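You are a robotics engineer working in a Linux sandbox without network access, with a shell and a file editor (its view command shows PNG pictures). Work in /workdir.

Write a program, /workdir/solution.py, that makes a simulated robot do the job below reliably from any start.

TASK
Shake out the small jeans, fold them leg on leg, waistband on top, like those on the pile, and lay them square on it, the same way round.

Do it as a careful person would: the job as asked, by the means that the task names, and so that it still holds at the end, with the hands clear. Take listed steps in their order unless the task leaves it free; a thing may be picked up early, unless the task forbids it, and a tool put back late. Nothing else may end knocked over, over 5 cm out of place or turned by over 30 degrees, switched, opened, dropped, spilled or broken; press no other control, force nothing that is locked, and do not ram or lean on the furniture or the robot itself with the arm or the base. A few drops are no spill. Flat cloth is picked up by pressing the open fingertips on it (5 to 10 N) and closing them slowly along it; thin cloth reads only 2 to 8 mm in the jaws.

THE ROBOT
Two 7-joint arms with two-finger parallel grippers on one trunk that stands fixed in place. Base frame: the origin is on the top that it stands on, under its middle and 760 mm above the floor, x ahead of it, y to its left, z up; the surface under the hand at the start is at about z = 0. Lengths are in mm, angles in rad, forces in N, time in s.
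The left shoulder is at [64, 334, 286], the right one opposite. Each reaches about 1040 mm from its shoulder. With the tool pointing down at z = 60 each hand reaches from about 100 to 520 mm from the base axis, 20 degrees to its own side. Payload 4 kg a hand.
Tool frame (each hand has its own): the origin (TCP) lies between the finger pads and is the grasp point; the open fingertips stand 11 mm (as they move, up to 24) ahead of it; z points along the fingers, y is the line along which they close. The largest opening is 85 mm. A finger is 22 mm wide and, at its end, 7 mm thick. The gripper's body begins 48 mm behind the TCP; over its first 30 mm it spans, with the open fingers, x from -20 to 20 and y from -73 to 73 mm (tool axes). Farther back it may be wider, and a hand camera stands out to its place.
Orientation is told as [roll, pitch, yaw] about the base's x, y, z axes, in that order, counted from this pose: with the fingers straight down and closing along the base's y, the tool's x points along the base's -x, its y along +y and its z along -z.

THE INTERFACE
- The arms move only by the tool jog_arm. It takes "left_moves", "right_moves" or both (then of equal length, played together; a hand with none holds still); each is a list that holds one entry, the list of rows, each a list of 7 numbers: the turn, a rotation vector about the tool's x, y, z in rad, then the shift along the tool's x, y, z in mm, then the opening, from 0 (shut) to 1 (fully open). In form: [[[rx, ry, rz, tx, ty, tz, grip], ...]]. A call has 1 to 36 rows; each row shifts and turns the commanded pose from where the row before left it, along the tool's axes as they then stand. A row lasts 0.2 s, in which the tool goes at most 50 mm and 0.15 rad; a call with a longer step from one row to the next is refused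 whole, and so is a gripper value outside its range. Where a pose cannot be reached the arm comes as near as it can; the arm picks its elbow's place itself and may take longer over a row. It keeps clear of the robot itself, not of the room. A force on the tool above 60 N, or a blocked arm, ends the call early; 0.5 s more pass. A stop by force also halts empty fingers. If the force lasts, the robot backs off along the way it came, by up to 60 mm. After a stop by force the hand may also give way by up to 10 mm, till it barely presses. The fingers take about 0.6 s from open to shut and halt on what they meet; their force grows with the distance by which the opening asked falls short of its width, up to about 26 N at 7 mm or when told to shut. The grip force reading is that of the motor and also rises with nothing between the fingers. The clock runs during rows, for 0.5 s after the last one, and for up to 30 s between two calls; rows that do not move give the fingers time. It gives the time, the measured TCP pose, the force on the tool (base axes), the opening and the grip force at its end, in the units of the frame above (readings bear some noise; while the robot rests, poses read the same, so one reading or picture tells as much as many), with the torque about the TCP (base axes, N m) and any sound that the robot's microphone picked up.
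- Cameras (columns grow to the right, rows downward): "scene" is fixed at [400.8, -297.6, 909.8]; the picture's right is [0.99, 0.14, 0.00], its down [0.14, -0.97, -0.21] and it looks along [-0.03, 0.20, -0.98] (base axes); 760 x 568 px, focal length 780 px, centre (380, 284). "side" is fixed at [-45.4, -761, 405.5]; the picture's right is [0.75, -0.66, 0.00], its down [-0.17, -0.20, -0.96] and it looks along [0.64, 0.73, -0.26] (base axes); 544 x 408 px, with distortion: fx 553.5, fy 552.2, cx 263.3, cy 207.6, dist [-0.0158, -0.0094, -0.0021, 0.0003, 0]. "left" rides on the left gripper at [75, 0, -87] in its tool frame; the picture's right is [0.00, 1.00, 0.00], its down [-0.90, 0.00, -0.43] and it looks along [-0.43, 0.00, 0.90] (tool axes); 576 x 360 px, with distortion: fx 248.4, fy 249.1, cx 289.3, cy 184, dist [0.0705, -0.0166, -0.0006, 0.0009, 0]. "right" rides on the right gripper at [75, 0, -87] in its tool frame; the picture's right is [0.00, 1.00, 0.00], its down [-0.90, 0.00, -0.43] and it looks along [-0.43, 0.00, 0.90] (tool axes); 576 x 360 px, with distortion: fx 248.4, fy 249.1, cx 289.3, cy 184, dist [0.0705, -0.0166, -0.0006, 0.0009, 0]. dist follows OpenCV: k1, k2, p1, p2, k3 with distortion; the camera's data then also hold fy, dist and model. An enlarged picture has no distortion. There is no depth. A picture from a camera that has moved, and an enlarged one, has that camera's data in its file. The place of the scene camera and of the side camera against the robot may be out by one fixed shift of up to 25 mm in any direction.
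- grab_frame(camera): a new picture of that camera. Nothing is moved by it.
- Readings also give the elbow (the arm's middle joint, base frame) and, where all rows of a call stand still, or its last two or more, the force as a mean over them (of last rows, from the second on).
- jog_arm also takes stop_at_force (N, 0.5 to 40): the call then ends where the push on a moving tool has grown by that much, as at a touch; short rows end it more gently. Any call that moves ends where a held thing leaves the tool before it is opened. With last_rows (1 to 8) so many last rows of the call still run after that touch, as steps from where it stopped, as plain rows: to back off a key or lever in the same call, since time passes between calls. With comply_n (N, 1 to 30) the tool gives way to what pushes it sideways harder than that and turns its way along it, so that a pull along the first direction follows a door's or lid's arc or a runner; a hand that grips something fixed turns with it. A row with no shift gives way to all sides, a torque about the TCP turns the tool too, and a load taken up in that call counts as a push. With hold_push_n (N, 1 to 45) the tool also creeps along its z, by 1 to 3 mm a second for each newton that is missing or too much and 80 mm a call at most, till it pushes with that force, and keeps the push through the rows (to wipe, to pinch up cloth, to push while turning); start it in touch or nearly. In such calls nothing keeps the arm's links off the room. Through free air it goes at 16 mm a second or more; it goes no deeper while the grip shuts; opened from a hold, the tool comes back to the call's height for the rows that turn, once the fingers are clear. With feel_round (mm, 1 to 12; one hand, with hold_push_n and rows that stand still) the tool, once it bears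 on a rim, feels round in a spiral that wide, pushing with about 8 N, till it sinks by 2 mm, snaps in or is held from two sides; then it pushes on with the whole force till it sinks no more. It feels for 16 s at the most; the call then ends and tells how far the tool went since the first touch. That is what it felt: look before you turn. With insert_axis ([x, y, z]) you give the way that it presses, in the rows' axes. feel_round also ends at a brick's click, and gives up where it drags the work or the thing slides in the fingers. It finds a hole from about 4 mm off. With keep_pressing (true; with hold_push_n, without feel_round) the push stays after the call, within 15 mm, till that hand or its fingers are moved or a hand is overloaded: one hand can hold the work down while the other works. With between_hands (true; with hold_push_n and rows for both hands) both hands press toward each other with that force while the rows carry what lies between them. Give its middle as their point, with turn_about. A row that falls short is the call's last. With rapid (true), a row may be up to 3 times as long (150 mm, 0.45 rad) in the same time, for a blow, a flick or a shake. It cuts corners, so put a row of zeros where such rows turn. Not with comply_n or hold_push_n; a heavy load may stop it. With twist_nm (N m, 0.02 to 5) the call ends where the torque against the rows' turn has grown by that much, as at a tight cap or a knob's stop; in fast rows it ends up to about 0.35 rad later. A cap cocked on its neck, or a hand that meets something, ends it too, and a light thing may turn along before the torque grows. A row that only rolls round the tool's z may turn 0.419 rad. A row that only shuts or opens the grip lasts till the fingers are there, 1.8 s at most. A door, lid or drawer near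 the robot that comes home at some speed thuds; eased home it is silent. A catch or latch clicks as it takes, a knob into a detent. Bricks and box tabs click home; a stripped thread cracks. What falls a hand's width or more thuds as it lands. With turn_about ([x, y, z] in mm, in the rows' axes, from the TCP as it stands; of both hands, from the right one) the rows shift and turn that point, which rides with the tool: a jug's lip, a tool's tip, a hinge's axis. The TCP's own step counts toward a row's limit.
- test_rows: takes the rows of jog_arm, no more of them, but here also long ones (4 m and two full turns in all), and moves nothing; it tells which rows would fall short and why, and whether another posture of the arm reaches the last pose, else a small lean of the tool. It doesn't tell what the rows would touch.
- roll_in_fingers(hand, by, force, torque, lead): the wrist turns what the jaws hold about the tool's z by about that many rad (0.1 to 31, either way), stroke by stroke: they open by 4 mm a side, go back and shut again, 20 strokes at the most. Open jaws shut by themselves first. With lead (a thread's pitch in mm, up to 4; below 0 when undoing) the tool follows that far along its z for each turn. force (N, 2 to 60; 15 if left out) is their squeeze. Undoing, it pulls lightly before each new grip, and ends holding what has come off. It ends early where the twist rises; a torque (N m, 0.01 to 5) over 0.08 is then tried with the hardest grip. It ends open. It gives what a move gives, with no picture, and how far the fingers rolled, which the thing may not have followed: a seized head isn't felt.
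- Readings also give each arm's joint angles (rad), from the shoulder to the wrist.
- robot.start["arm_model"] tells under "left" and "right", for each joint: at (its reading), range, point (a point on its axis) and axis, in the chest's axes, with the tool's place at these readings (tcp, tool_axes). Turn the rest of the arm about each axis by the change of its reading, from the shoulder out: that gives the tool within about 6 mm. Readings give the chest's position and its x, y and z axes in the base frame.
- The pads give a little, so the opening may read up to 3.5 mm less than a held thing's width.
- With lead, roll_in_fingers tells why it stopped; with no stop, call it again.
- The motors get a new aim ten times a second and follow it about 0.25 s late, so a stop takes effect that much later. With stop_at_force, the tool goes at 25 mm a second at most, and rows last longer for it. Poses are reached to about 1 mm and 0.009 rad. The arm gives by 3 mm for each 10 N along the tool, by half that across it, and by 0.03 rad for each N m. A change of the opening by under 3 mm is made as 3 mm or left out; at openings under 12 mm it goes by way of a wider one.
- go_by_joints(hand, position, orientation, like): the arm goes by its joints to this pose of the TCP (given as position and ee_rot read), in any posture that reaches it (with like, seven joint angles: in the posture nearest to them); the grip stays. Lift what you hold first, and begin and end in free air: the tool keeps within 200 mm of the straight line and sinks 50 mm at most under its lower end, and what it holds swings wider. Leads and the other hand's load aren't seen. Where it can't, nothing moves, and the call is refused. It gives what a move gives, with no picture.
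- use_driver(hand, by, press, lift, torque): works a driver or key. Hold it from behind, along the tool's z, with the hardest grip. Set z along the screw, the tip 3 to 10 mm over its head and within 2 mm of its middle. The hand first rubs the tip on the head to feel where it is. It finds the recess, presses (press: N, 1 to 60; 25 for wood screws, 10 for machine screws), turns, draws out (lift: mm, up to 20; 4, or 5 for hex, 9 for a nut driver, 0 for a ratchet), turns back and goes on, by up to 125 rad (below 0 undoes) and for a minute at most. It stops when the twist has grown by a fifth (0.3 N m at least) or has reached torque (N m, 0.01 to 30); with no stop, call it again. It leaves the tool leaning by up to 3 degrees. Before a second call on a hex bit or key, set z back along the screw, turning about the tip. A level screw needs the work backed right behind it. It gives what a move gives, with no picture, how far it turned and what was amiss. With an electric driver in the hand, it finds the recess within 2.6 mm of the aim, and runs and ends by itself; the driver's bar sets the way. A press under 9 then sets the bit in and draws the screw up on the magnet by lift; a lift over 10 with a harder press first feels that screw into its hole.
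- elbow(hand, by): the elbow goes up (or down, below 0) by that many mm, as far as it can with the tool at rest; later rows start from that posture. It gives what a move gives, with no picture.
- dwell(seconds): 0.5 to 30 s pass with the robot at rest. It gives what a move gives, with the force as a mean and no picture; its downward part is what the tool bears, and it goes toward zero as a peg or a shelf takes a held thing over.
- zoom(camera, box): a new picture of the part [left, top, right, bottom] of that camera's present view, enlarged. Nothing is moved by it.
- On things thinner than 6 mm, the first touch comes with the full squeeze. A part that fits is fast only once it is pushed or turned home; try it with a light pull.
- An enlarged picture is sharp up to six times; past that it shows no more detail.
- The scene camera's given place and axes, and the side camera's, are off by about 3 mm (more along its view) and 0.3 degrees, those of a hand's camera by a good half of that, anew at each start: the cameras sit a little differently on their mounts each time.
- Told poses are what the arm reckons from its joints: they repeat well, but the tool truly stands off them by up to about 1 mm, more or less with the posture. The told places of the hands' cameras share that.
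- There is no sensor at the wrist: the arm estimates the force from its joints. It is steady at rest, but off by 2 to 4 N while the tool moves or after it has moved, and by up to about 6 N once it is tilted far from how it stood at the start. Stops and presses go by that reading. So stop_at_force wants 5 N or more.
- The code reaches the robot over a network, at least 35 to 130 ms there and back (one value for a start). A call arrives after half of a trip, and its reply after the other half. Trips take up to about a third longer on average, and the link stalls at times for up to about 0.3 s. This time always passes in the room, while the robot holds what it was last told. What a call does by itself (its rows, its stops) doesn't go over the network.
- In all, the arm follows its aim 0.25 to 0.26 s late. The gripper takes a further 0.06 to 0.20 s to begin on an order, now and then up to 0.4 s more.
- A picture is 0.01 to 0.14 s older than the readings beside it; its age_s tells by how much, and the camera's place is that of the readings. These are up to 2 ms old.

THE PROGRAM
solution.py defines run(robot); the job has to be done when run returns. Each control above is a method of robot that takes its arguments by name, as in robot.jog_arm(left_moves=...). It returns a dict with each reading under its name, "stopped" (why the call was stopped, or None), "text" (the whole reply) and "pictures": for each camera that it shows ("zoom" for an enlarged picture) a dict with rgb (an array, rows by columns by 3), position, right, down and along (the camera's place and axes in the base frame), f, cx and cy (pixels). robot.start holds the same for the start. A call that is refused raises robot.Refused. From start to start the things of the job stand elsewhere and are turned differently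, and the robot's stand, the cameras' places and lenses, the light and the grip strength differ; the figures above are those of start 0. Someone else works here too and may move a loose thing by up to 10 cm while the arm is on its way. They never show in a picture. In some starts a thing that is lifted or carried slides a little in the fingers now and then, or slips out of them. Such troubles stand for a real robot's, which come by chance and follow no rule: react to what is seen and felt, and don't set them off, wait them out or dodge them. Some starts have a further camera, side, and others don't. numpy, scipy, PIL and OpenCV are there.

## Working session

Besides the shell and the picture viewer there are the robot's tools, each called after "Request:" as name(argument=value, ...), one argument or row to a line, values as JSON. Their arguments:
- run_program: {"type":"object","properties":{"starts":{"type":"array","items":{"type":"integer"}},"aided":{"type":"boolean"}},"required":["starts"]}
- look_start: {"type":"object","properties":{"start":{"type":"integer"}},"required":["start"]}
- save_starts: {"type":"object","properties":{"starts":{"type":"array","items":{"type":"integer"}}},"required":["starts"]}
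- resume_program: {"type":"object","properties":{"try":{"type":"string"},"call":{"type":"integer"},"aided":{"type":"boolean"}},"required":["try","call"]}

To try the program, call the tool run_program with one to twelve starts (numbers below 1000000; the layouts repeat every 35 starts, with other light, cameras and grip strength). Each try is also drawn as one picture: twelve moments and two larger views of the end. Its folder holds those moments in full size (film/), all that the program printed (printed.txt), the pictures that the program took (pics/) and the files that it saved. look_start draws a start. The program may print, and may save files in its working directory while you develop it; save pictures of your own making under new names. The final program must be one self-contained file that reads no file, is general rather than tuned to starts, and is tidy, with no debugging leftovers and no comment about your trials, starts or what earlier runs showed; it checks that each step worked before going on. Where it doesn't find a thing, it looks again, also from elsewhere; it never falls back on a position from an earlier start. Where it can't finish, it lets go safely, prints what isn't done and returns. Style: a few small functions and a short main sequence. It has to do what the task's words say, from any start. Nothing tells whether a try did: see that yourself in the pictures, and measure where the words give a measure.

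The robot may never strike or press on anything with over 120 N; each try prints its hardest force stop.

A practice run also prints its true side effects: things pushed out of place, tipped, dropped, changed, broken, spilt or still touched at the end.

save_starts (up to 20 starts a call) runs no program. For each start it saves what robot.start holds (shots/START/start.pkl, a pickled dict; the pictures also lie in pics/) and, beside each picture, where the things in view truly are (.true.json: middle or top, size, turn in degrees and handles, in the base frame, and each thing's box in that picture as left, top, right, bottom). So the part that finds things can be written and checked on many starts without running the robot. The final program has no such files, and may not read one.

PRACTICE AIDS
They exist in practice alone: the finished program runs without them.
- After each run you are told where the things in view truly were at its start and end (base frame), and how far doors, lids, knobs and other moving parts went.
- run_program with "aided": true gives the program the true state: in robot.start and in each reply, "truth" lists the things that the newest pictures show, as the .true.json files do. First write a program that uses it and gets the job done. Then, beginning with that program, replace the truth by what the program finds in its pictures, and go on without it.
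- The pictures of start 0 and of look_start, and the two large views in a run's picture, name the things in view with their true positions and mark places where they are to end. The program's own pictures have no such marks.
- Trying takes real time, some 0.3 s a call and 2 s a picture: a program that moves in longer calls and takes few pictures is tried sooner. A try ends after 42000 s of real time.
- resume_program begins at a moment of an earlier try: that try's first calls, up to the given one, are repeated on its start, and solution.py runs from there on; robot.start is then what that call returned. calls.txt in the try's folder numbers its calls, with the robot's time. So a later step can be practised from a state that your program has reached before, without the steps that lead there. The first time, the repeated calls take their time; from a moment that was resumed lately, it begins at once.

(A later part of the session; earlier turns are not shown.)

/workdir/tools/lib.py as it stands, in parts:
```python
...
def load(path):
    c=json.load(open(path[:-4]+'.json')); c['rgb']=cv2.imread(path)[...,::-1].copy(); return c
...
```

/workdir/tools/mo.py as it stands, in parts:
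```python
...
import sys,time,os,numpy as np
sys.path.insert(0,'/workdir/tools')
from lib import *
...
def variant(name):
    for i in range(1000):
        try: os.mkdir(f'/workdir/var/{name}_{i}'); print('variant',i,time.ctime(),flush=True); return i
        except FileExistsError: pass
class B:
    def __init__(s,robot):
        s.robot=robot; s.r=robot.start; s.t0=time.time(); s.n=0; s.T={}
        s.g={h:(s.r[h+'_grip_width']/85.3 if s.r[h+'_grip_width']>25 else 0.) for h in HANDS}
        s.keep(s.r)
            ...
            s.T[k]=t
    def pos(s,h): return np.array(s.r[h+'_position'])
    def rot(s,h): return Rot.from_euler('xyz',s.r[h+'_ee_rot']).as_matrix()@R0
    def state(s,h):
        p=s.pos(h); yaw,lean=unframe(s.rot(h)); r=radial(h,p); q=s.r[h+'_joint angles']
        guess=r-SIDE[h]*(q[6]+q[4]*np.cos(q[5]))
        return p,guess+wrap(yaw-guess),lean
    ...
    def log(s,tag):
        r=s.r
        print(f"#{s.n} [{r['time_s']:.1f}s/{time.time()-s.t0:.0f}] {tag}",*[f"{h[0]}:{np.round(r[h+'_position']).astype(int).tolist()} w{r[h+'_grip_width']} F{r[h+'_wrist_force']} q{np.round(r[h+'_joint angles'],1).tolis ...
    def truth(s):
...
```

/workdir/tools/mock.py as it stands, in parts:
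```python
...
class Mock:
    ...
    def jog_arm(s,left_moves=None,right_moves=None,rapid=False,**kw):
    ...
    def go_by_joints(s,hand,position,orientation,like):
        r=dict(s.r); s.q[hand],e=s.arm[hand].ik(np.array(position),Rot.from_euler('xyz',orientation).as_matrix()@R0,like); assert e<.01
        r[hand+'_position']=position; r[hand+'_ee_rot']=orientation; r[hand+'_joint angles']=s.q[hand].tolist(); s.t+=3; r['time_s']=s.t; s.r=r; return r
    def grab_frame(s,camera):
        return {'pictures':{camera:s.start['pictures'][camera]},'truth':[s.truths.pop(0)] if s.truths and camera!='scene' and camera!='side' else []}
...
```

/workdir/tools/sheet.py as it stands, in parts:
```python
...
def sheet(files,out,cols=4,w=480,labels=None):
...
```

View /workdir/viz/a.png

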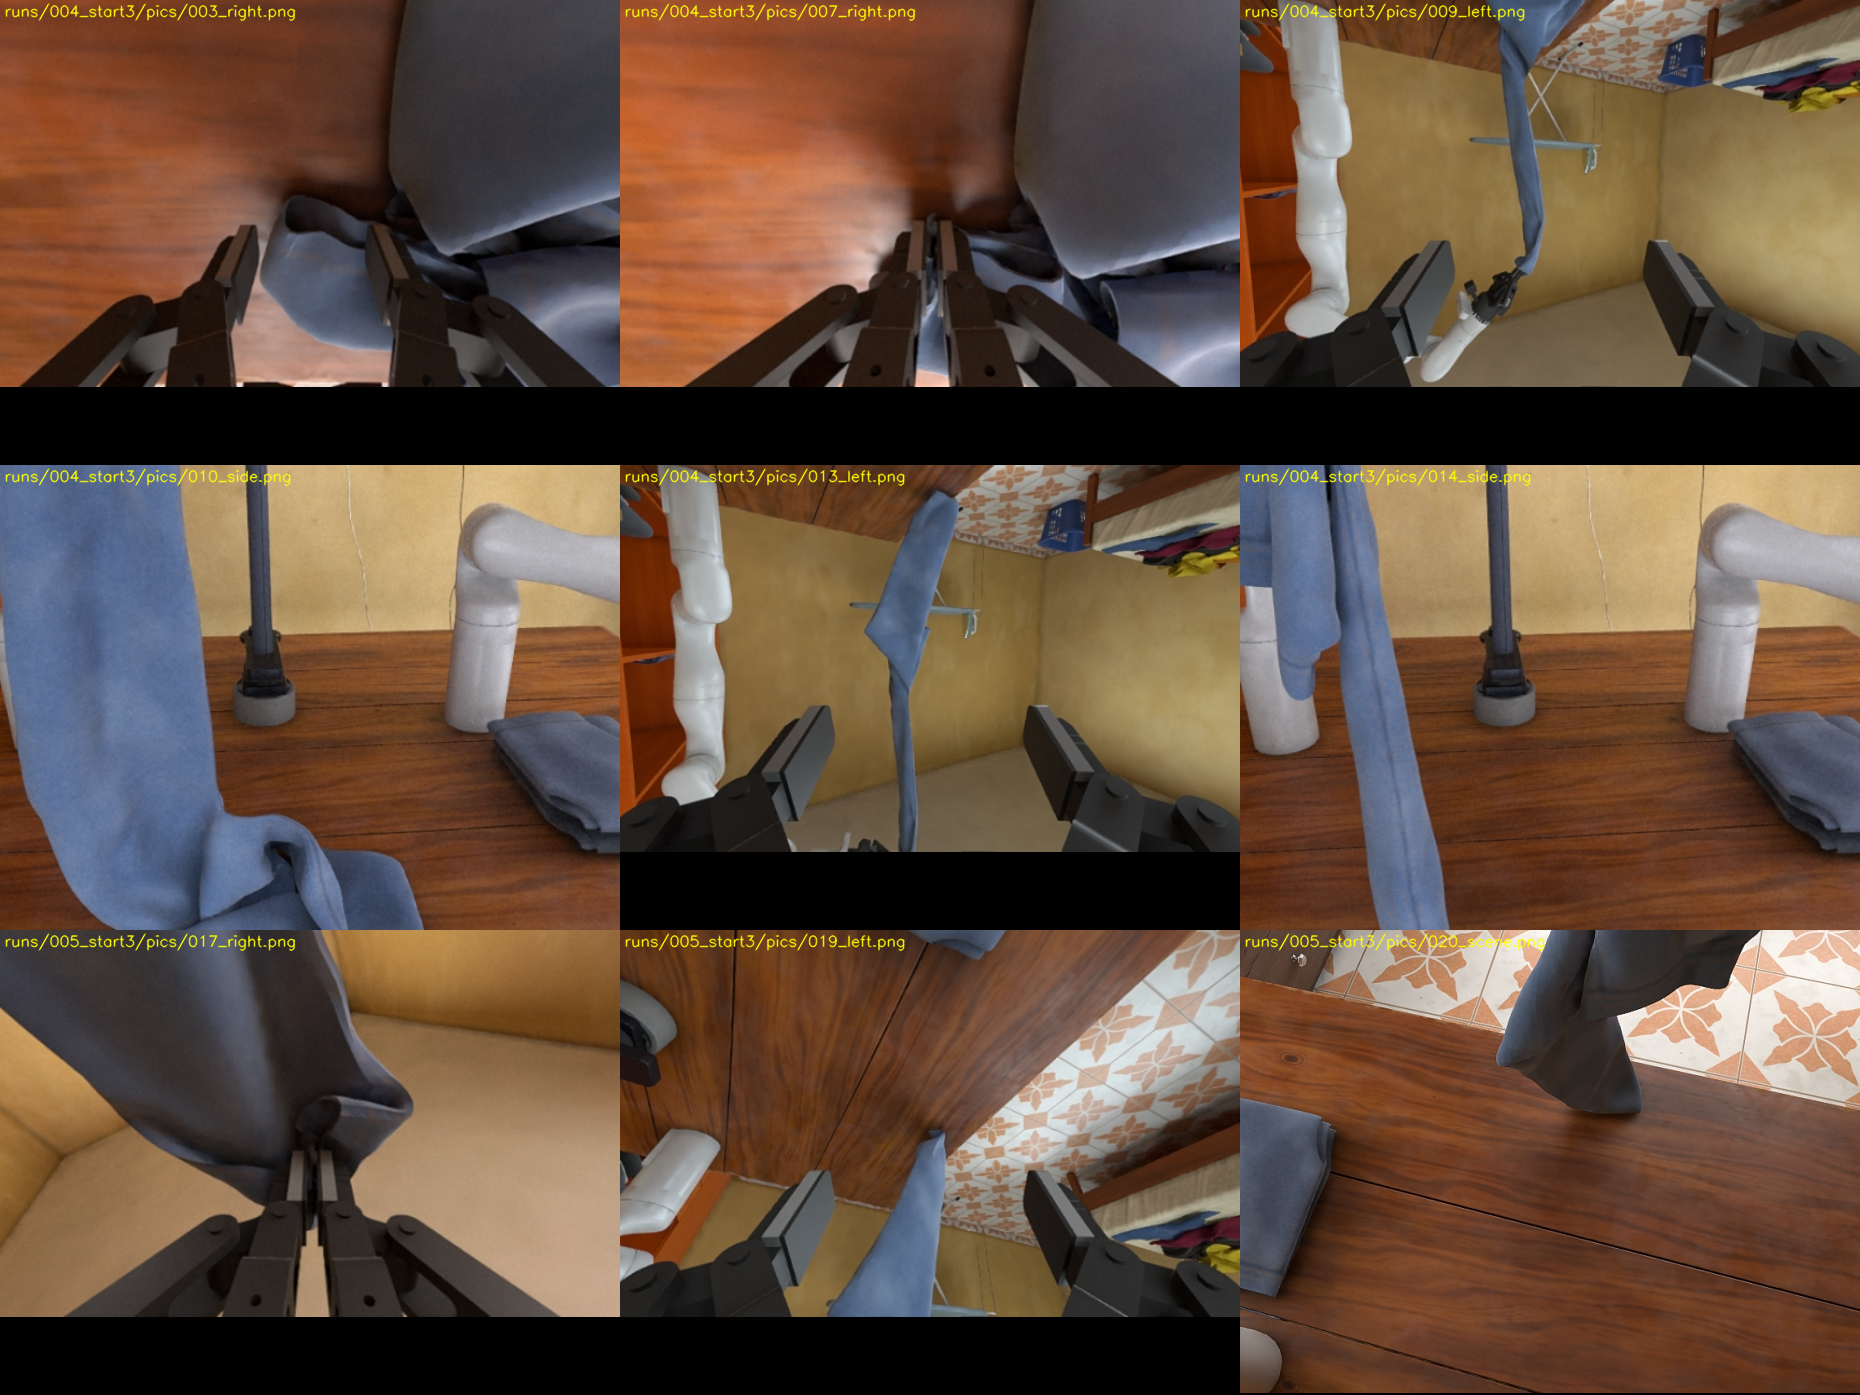

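```bash
cd /workdir; python3 - <<'E'
import sys; sys.path.insert(0,'tools')
from lib import *; from sheet import sheet; import glob
ims=[];L=[]
fs=[sorted(glob.glob(f'runs/007_start{s}/pics/*_left.png'))[1] for s in (3,10,13,16,19,27,28,31)]+[f'shots/{s}/pics/000_{c}.png' for s,c in ((0,'left'),(6,'right'),(7,'left'),(12,'right'),(20,'left'),(23,'right'),(25,'left'),(30,'right'))]
for f in fs:
    c=load(f); im=cv2.GaussianBlur(c['rgb'].astype(np.float32),(0,0),1.2)
    k=(im[...,2]-im[...,0])/(im.sum(-1)+15)
    v=cv2.applyColorMap(np.clip(128+k*640,0,255).astype(np.uint8),cv2.COLORMAP_JET)
    ims+= [c['rgb'][...,::-1].copy(),v]; L+=[f,'']
sheet(ims,'viz/a.png',6,330,L)
E
```

```text
(no output)
```

View /workdir/viz/a.png

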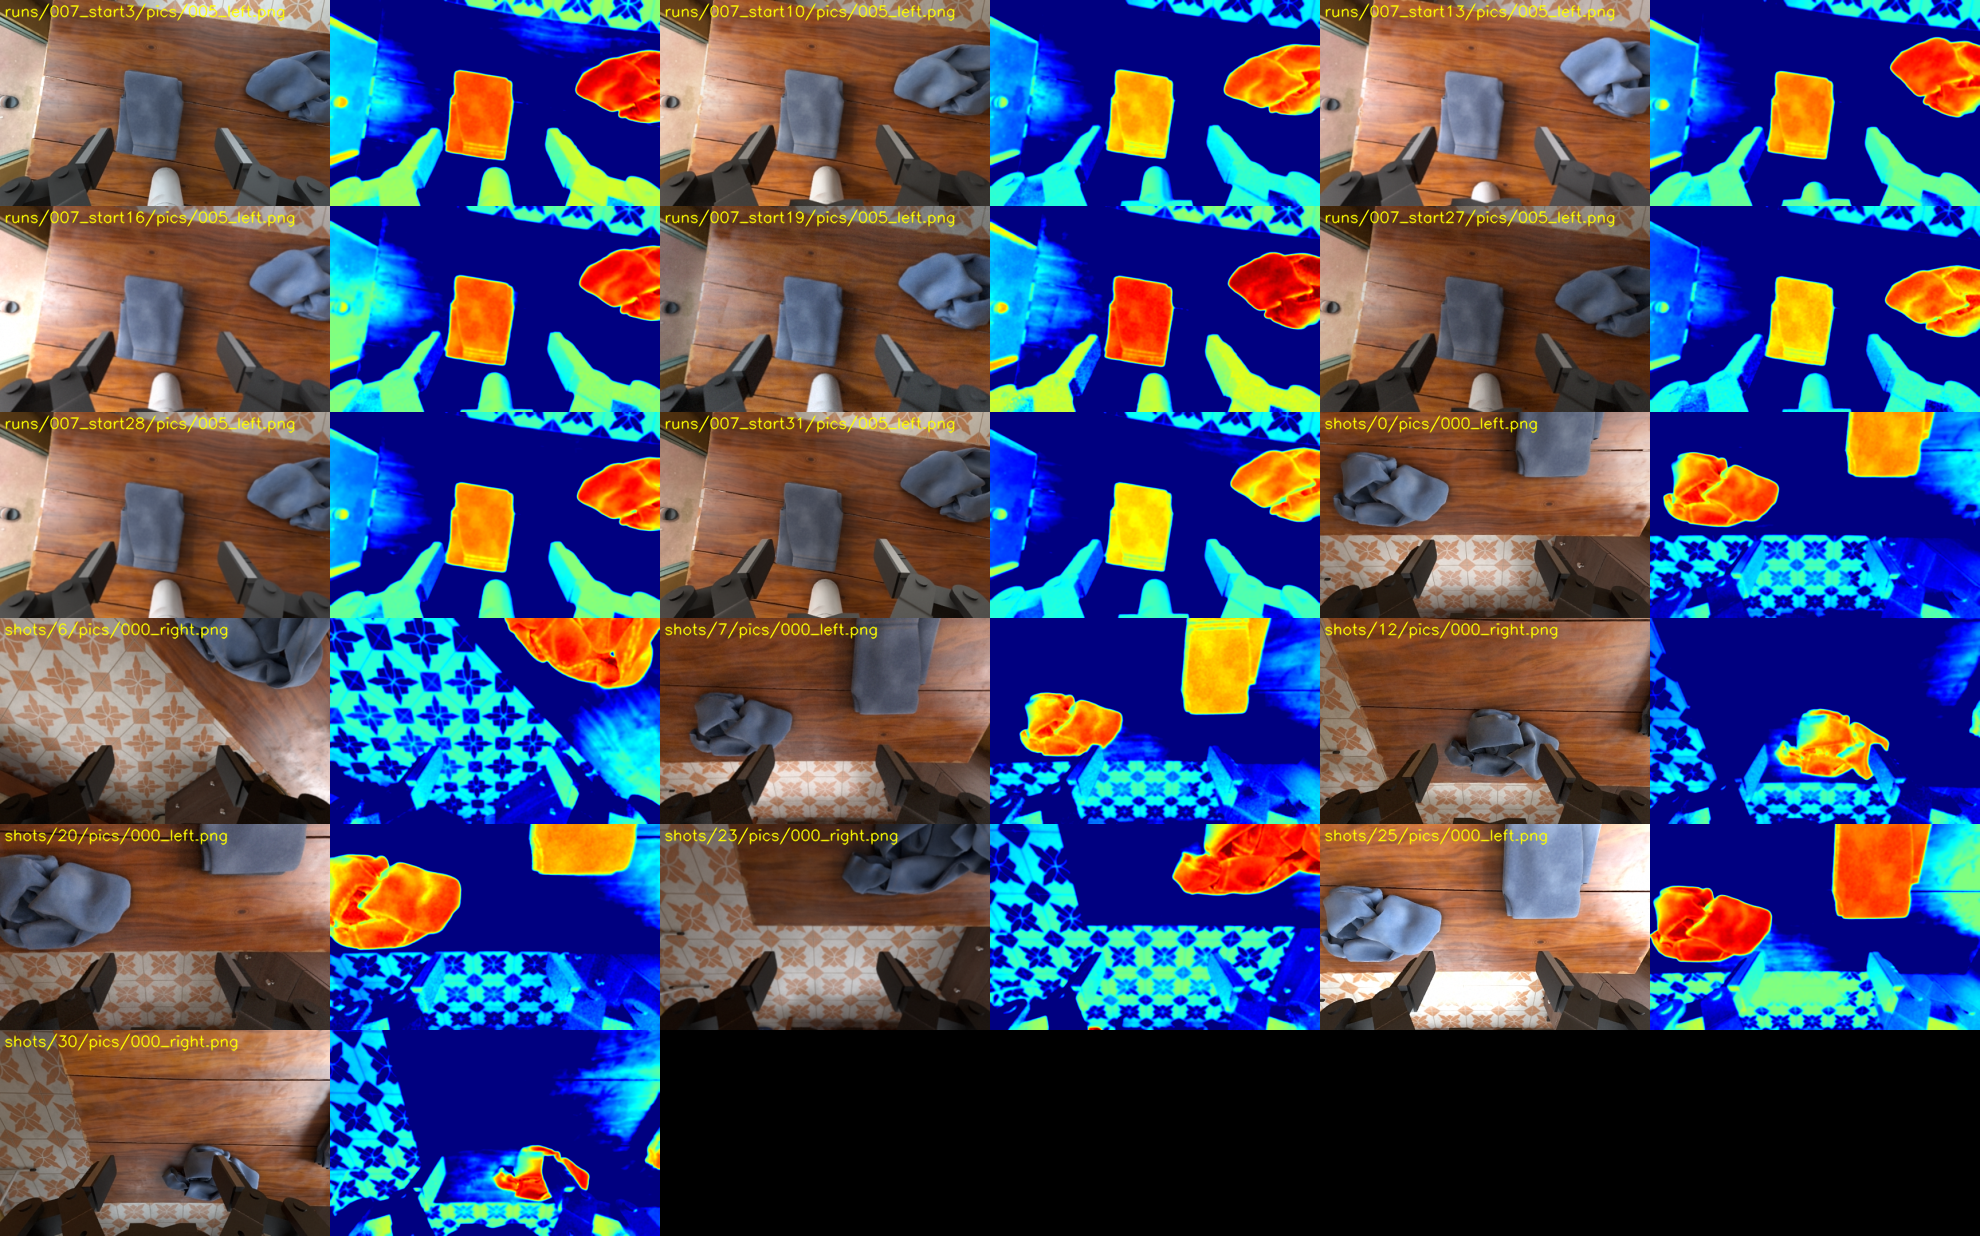

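```bash
mkdir -p /workdir/tools && cat > /workdir/tools/core.py <<'E'
from collections import namedtuple

import cv2
import numpy as np
from scipy.optimize import minimize
from scipy.spatial.transform import Rotation

HANDS = ('left', 'right')
SIDE = {'left': 1, 'right': -1}
SHOULDER = {h: np.array([60., 330 * SIDE[h], 286]) for h in HANDS}
UPPER_ARM, FOREARM, TOOL = 421., 314., 309.
POSTS = np.array([[0, 0, 45, 2000], [60, 330, 52, 330], [60, -330, 52, 330]])  # x, y, radius, height
RADII = np.array([25, 45, 48, 30, 50, 48, 45, 45, 50, 50])  # balls along an arm, from the fingers on
DOWN = np.diag([-1., 1, -1])
UP = np.array([0, 0, 1.])
FULL = 85.

# A pose of a hand. yaw: heading of its camera side; lean: level vector toward which the fingers
# are tipped, by its length in rad; gap: opening in mm. None stands for "as before".
Pose = namedtuple('Pose', 'at yaw lean gap', defaults=(None,) * 4)


class Trouble(Exception):
    """A step did not work."""


# ---------------------------------------------------------------- geometry

def unit(angle):
    return np.stack([np.cos(angle), np.sin(angle)], -1)


def heading(v):
    return np.arctan2(v[..., 1], v[..., 0])


def wrap(angle):
    return (angle + np.pi) % (2 * np.pi) - np.pi


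def norm(v):
    return np.linalg.norm(v, axis=-1, keepdims=True) + 1e-9


def dot(a, b):
    return (a * b).sum(-1, keepdims=True)


def left_of(v):
    return np.stack([-v[..., 1], v[..., 0]], -1)


def raised(xy, z=0.):
    xy = np.asarray(xy, float)
    return np.concatenate([xy, np.broadcast_to(z, xy[..., :1].shape)], -1)


def tool_axes(yaw, lean):
    """The tool's x and z axes."""
    tilt = norm(lean)
    way, ahead = raised(lean / tilt), raised(unit(yaw))
    x = ahead + dot(ahead, way) * ((np.cos(tilt) - 1) * way + np.sin(tilt) * UP)
    return x, np.sin(tilt) * way - np.cos(tilt) * UP


def rotation(yaw, lean):
    x, z = tool_axes(yaw, lean)
    return Rotation.from_matrix(np.stack([x, np.cross(z, x), z], -1))


def outward(hand, at):
    return heading(np.asarray(at)[..., :2] - SHOULDER[hand][:2])


def unwound(hand, at, yaw):
    """The same yaw, counted so that the last joint stays within its range."""
    return outward(hand, at) + wrap(yaw - outward(hand, at))


# ---------------------------------------------------------------- arm model

def posture(hand, at, yaw, lean):
    """Balls that stand for the arm, and the summed squares of how far (mm) it is past its limits."""
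    x, z = tool_axes(yaw, lean)
    wrist = at - TOOL * z
    far = norm(wrist - SHOULDER[hand])
    way = (wrist - SHOULDER[hand]) / far
    side = np.cross(UP, way)
    off_axis = norm(side) * far
    side = side / norm(side)
    along = np.clip((far ** 2 + UPPER_ARM ** 2 - FOREARM ** 2) / (2 * far), -UPPER_ARM, UPPER_ARM)
    elbow = SHOULDER[hand] + along * way + np.sqrt(UPPER_ARM ** 2 - along ** 2) * np.cross(way, side)
    fore = (wrist - elbow) / norm(wrist - elbow)
    hinge = np.cross(fore, z)
    bend = np.arctan2(norm(hinge), dot(fore, z))
    roll = np.arctan2(norm(np.cross(side, hinge)), dot(side, hinge))
    spin = np.arctan2(norm(np.cross(np.cross(x, z), hinge)), dot(np.cross(x, z), hinge))
    at = at + 0 * z
    balls = np.stack([at - 10 * z, at - 75 * z, at - 150 * z, at - 87 * z + 75 * x, at - 210 * z + 20 * x, wrist,
                      wrist - 105 * fore, wrist - 210 * fore, elbow, (elbow + SHOULDER[hand]) / 2], -2)
    offset = balls[..., :7, None, :2] - POSTS[:, :2]
    above = np.maximum(balls[..., :7, None, 2] - POSTS[:, 3], 0)
    into_posts = RADII[:7, None] + POSTS[:, 2] + 10 - np.hypot(norm(offset)[..., 0], above)
    excess = np.concatenate([
        far - 700, 275 - far, 110 - off_axis, -wrist[..., :1], 300 * (bend - 1.85), 300 * (.4 - bend),
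        300 * (roll - 2.1), 300 * (spin - 2.5), RADII[1:] + 15 - balls[..., 1:, 2], into_posts.max(-1)], -1)
    return balls, (np.maximum(excess, 0) ** 2).sum(-1)


def crowding(one, other):
    """The same measure for two arms that come too near each other."""
    gaps = norm(one[..., :, None, :] - other[..., None, :, :])[..., 0] - RADII[:, None] - RADII
    return (np.maximum(25 - gaps, 0) ** 2).sum((-1, -2))


def settle_leans(at, yaw, wish, first, last):
    """Leans along both hands' paths: smooth, near those wished, reachable and clear of each other."""
    probes = np.concatenate([np.zeros((1, 4)), 1e-5 * np.eye(4)]).reshape(5, 2, 1, 2)
    weight = np.full(wish.shape, 60.)
    weight[:, -1] = np.where(last, 2e4, 60)[:, None]

    def strain(lean):
        arms = [posture(h, at[i], yaw[i], lean[..., i, :, :]) for i, h in enumerate(HANDS)]
        return arms[0][1] + arms[1][1] + crowding(arms[0][0], arms[1][0])

    def cost(flat):
        lean = flat.reshape(wish.shape)
        bad = strain(lean + probes)
        steps = np.diff(lean, axis=1, prepend=first[:, None])
        slope = (bad[1:] - bad[0]).reshape(2, 2, -1).transpose(0, 2, 1) / 1e-5
        slope += 2 * weight * (lean - wish) - 2 * 1500 * np.diff(steps, axis=1, append=0)
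        return bad[0].sum() + (weight * (lean - wish) ** 2).sum() + 1500 * (steps ** 2).sum(), slope.ravel()

    fade = np.linspace(1, 0, wish.shape[1] + 1)[1:, None]
    best = None
    for guess in (wish + (first - wish[:, 0])[:, None] * fade, wish + .6 * unit(yaw), wish - .6 * left_of(unit(yaw))):
        fit = minimize(cost, guess.ravel(), jac=True, method='L-BFGS-B', options={'maxiter': 70, 'ftol': 1e-5})
        if best is None or fit.fun < best.fun:
            best = fit
        lean = best.x.reshape(wish.shape)
        worst = np.sqrt(strain(lean).max())
        if worst < 12:
            break
    return lean, worst


def pinch_pose(hand, xy, across, wish=0., sides=(1, -1)):
    """Easiest yaw and lean with both fingertips on the table at xy, closing along across; and its cost."""
    tilt = np.radians(np.arange(-48., 61))[:, None]
    options = []
    for side in sides:
        ahead = side * left_of(across)
        yaw = unwound(hand, xy, heading(ahead))
        cost = posture(hand, raised(xy, 25), yaw + 0 * tilt[:, 0], tilt * ahead)[1]
        cost = cost + 60 * (side * tilt[:, 0] - wish) ** 2 + 3 * (yaw - outward(hand, xy)) ** 2
        options.append((cost.min(), yaw, tilt[cost.argmin()] * ahead))
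    return min(options, key=lambda option: option[0])


# ---------------------------------------------------------------- motion

class Arms:
    """Moves both hands along straight lines and keeps the latest readings."""

    def __init__(self, robot):
        self.robot, self.now = robot, robot.start
        self.gap = {h: FULL for h in HANDS}

    def turn(self, hand):
        return Rotation.from_matrix(Rotation.from_euler('xyz', self.now[hand + '_ee_rot']).as_matrix() @ DOWN)

    def pose(self, hand):
        at = np.array(self.now[hand + '_position'])
        x, _, z = self.turn(hand).as_matrix().T
        lean = z[:2] / norm(z[:2]) * np.arccos(np.clip(-z[2], -1, 1))
        yaw = heading(Rotation.from_rotvec(raised(left_of(lean))).apply(x))
        q = self.now[hand + '_joint angles']
        rough = outward(hand, at) - SIDE[hand] * (q[6] + q[4] * np.cos(q[5]))
        return Pose(at, rough + wrap(yaw - rough), lean, self.gap[hand])

    def holds(self, hand):
        return self.gap[hand] < 15 and self.now[hand + '_grip_width'] > 1

    def note(self, tag):
        pass

    def play(self, paths, tag='', **options):
        """Runs paths (hand: list of poses, one a row)."""
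        moves = {}
        for hand, path in paths.items():
            at, turn, moves[hand] = self.pose(hand).at, self.turn(hand), []
            for pose in path:
                then = rotation(pose.yaw, pose.lean)
                moves[hand].append([*(turn.inv() * then).as_rotvec().tolist(),
                                    *turn.inv().apply(pose.at - at).tolist(), float(pose.gap / FULL)])
                at, turn = pose.at, then
        for start in range(0, len(path), 36):
            rows = {h + '_moves': [moves[h][start:start + 36]] for h in paths}
            self.now = self.robot.jog_arm(**rows, **options)
            self.gap.update({h: moves[h][:start + 36][-1][6] * FULL for h in paths})
            self.note(tag)
            if self.now['stopped'] or any('out of reach' in key for key in self.now):
                raise Trouble(self.now['stopped'] or 'a pose is out of reach')

    def plan(self, exact=False, **keys):
        """Close-set poses of both hands through their key poses."""
        first = [self.pose(h) for h in HANDS]
        lines = [[np.r_[p.at, p.yaw, p.lean, p.gap]] for p in first]
        for n in range(max(map(len, keys.values()))):
            for hand, line in zip(HANDS, lines):
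                key = (keys.get(hand, [])[n:] or [Pose()])[0]
                before = np.split(line[-1], [3, 4, 6])
                line.append(np.concatenate([old if new is None else np.ravel(new) for old, new in zip(before, key)]))
        lines = np.array(lines)
        steps = np.diff(lines, axis=1)
        size = np.maximum(norm(steps[..., :3])[..., 0] / 60, norm(steps[..., 3:6])[..., 0] / .25).max(0)
        counts = np.ceil(size + 1e-6).astype(int)
        fine = np.concatenate([lines[:, n, None] + steps[:, n, None] * np.arange(1, c + 1)[:, None] / c
                               for n, c in enumerate(counts)], 1)
        held = np.array([exact or h not in keys for h in HANDS])
        fine[..., 4:6], strain = settle_leans(fine[..., :3], fine[..., 3], fine[..., 4:6], lines[:, 0, 4:6], held)
        return np.concatenate([lines[:, :1], fine], 1), strain

    def move(self, speed=240, exact=False, tag='move', **keys):
        """Moves the hands through their key poses at up to speed mm/s."""
        fine, self.strain = self.plan(exact, **keys)
        if self.strain > 45:
            raise Trouble('no clear way for the arms (%s %d)' % (tag, self.strain))
        steps = np.diff(fine, axis=1)
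        turns = [(r[:-1].inv() * r[1:]).magnitude() for r in (rotation(f[:, 3], f[:, 4:6]) for f in fine)]
        rows = np.maximum(norm(steps[..., :3])[..., 0] / (speed / 5), np.array(turns) / max(.14, speed / 1750)).max(0)
        clock = np.r_[0, np.cumsum(np.maximum(rows, np.abs(steps[..., 6]).max(0) / 25) + 1e-6)]
        ticks = np.linspace(0, clock[-1], int(np.ceil(clock[-1])) + 1)[1:]
        paths = {}
        for hand, line in zip(HANDS, fine):
            if hand in keys or np.abs(line - line[0]).max() > .02:
                table = np.stack([np.interp(ticks, clock, column) for column in line.T], 1)
                paths[hand] = [Pose(r[:3], r[3], r[4:6], r[6]) for r in table]
        self.play(paths, tag, rapid=speed > 245)

    def swing(self, hand, pose):
        """Goes to a pose by the joints, into the posture that the arm model expects."""
        way = outward(hand, pose.at)
        euler = Rotation.from_matrix(rotation(pose.yaw, pose.lean).as_matrix() @ DOWN).as_euler('xyz')
        like = SIDE[hand] * np.array([-way, 0, 0, 0, 0, 0, way - pose.yaw]) + [0, 0, 0, 1.8, 0, 1, 0]
        self.now = self.robot.go_by_joints(hand=hand, position=pose.at.tolist(), orientation=euler.tolist(),
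                                           like=like.tolist())
        self.note('swing')


# ---------------------------------------------------------------- vision

CELL, CORNER, SHAPE = 2., np.array([-100., -1100.]), (600, 1000)  # the map of the table
FINGERS = np.array([(0, 300), (140, 262), (170, 212), (207, 212), (203, 342), (373, 342), (369, 212),
                    (407, 212), (436, 262), (576, 300), (576, 360), (0, 360)])


def on_level(picture, pixels, z):
    """Where the rays through pixels meet the height z."""
    lens = np.array([[picture['f'], 0, picture['cx']], [0, picture.get('fy', picture['f']), picture['cy']], [0, 0, 1]])
    flat = cv2.undistortPoints(np.reshape(pixels, (-1, 1, 2)).astype(float), lens,
                               np.array(picture.get('dist', np.zeros(5)), float))[:, 0]
    rays = flat @ np.array([picture['right'], picture['down']]) + picture['along']
    eye = np.array(picture['position'])
    return eye[:2] + rays[:, :2] * (eye[2] - z) / np.maximum(-rays[:, 2:], .05)


def blueness(picture):
    rgb = cv2.GaussianBlur(picture['rgb'].astype(np.float32), (0, 0), .8)
    return cv2.fillPoly((rgb[..., 2] - rgb[..., 0]) / (rgb.sum(-1) + 15), [FINGERS], -1)


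def denim(picture):
    """Mask of the denim in a hand camera's picture."""
    blue = blueness(picture)
    smooth = cv2.blur(blue, (3, 3))
    core = (smooth > max(np.percentile(smooth, 99) - .085, .015)).astype(np.uint8)
    core = cv2.morphologyEx(core, cv2.MORPH_OPEN, np.ones((5, 5), np.uint8))
    core = cv2.morphologyEx(core, cv2.MORPH_CLOSE, np.ones((5, 5), np.uint8))
    return core | (cv2.dilate(core, np.ones((5, 5), np.uint8)) & (blue > -.08))


def paint(picture, mask, z, chart=None):
    """Adds a picture's mask, taken as lying at height z, to a map."""
    chart = np.zeros(SHAPE, np.uint8) if chart is None else chart
    big = cv2.resize(mask, None, fx=2, fy=2, interpolation=cv2.INTER_NEAREST)
    for outline in cv2.findContours(big, cv2.RETR_EXTERNAL, cv2.CHAIN_APPROX_NONE)[0]:
        cells = (on_level(picture, outline / 2 - .25, z) - CORNER) / CELL
        cv2.fillPoly(chart, [np.round(cells[:, ::-1]).astype(np.int32)], 1)
    return chart


def patches(chart, least=3000):
    """The connected patches of a map, each as an array of points, the largest first."""
    count, labels, stats, _ = cv2.connectedComponentsWithStats(chart, connectivity=4)
    found = [np.argwhere(labels == n) * CELL + CORNER for n in range(1, count) if stats[n, 4] * CELL ** 2 > least]
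    return sorted(found, key=len, reverse=True)


def leg_end(points, way):
    """Middle of the end of a band of cloth that runs along way, its direction there and its width."""
    for _ in range(3):
        s = points @ way - (points @ way).max()
        near = points[(s > -75) & (s < -35)].mean(0)
        behind = points[(s > -165) & (s < -125) & (norm(points - near)[:, 0] < 170)]
        if len(behind):
            way = (near - behind.mean(0)) / norm(near - behind.mean(0))
    s, t = (points - near) @ way, (points - near) @ left_of(way)
    end = s[np.abs(t) < 15].max()
    band = t[(np.abs(s - end + 30) < 8) & (np.abs(t) < 130)]
    return near + end * way + (band.max() + band.min()) / 2 * left_of(way), way, np.ptp(band)
E
cat > /workdir/tools/dev.py <<'E'
"""development helpers"""
import sys,os,time; sys.path.insert(0,'/workdir/tools')
from core import *
import core
LOG=None
def log(*a):
    s=' '.join(str(np.round(x,1).tolist() if isinstance(x,(np.ndarray,float)) else x) for x in a).replace(', ',',')
    if LOG=='print': print(s)
    else: open('log.txt','a').write(s+'\n')
def variant(name):
    for i in range(1000):
        try: os.mkdir(f'/workdir/var/{name}_{i}'); return i
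        except FileExistsError: pass
class Dev(Arms):
    def __init__(s,robot):
        super().__init__(robot); s.n=0; s.t0=time.time(); s.T={}; s.keep(robot.start); s.strain=0
    def keep(s,r):
        for t in r.get('truth') or []:
            if 'blue' in t['name']: s.T['jeans']=t
            elif 'folded' in t['name']: s.T['pile%d'%(t['centre'][2]>25)]=t
    def note(s,tag):
        r=s.now; s.n+=1
        log(f"#{s.n} [{r['time_s']:.1f}/{time.time()-s.t0:.0f}] {tag} s{s.strain:.0f}",*[f"{h[0]}:{np.round(r[h+'_position']).astype(int).tolist()} w{r[h+'_grip_width']} F{np.round(r[h+'_wrist_force']).astype(int).tolist()} L{np.round(np.degrees(s.pose(h).lean)).astype(int).tolist()} q{np.round(r[h+'_joint angles'],1).tolist()}" for h in HANDS],(r['stopped'] or '')[:90],*[f'!!{k}:{v}' for k,v in r.items() if 'reach' in k or 'sound' in k or 'hear' in k])
    def pic(s,*cams,tag=''):
        out=[]
        for c in cams:
            if c not in s.robot.start['pictures']: continue
            r=s.robot.grab_frame(camera=c); s.n+=1; out.append(r['pictures'][c]); s.keep(r); log(f'#{s.n} pic {c} {tag}')
        t=s.T.get('jeans')
        if t: log('    T',str({k:v for k,v in t.items() if k not in('name','corners','box')}).replace('.0,',',').replace('.0]',']'))
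        return out
E
```

```text
(no output)
```

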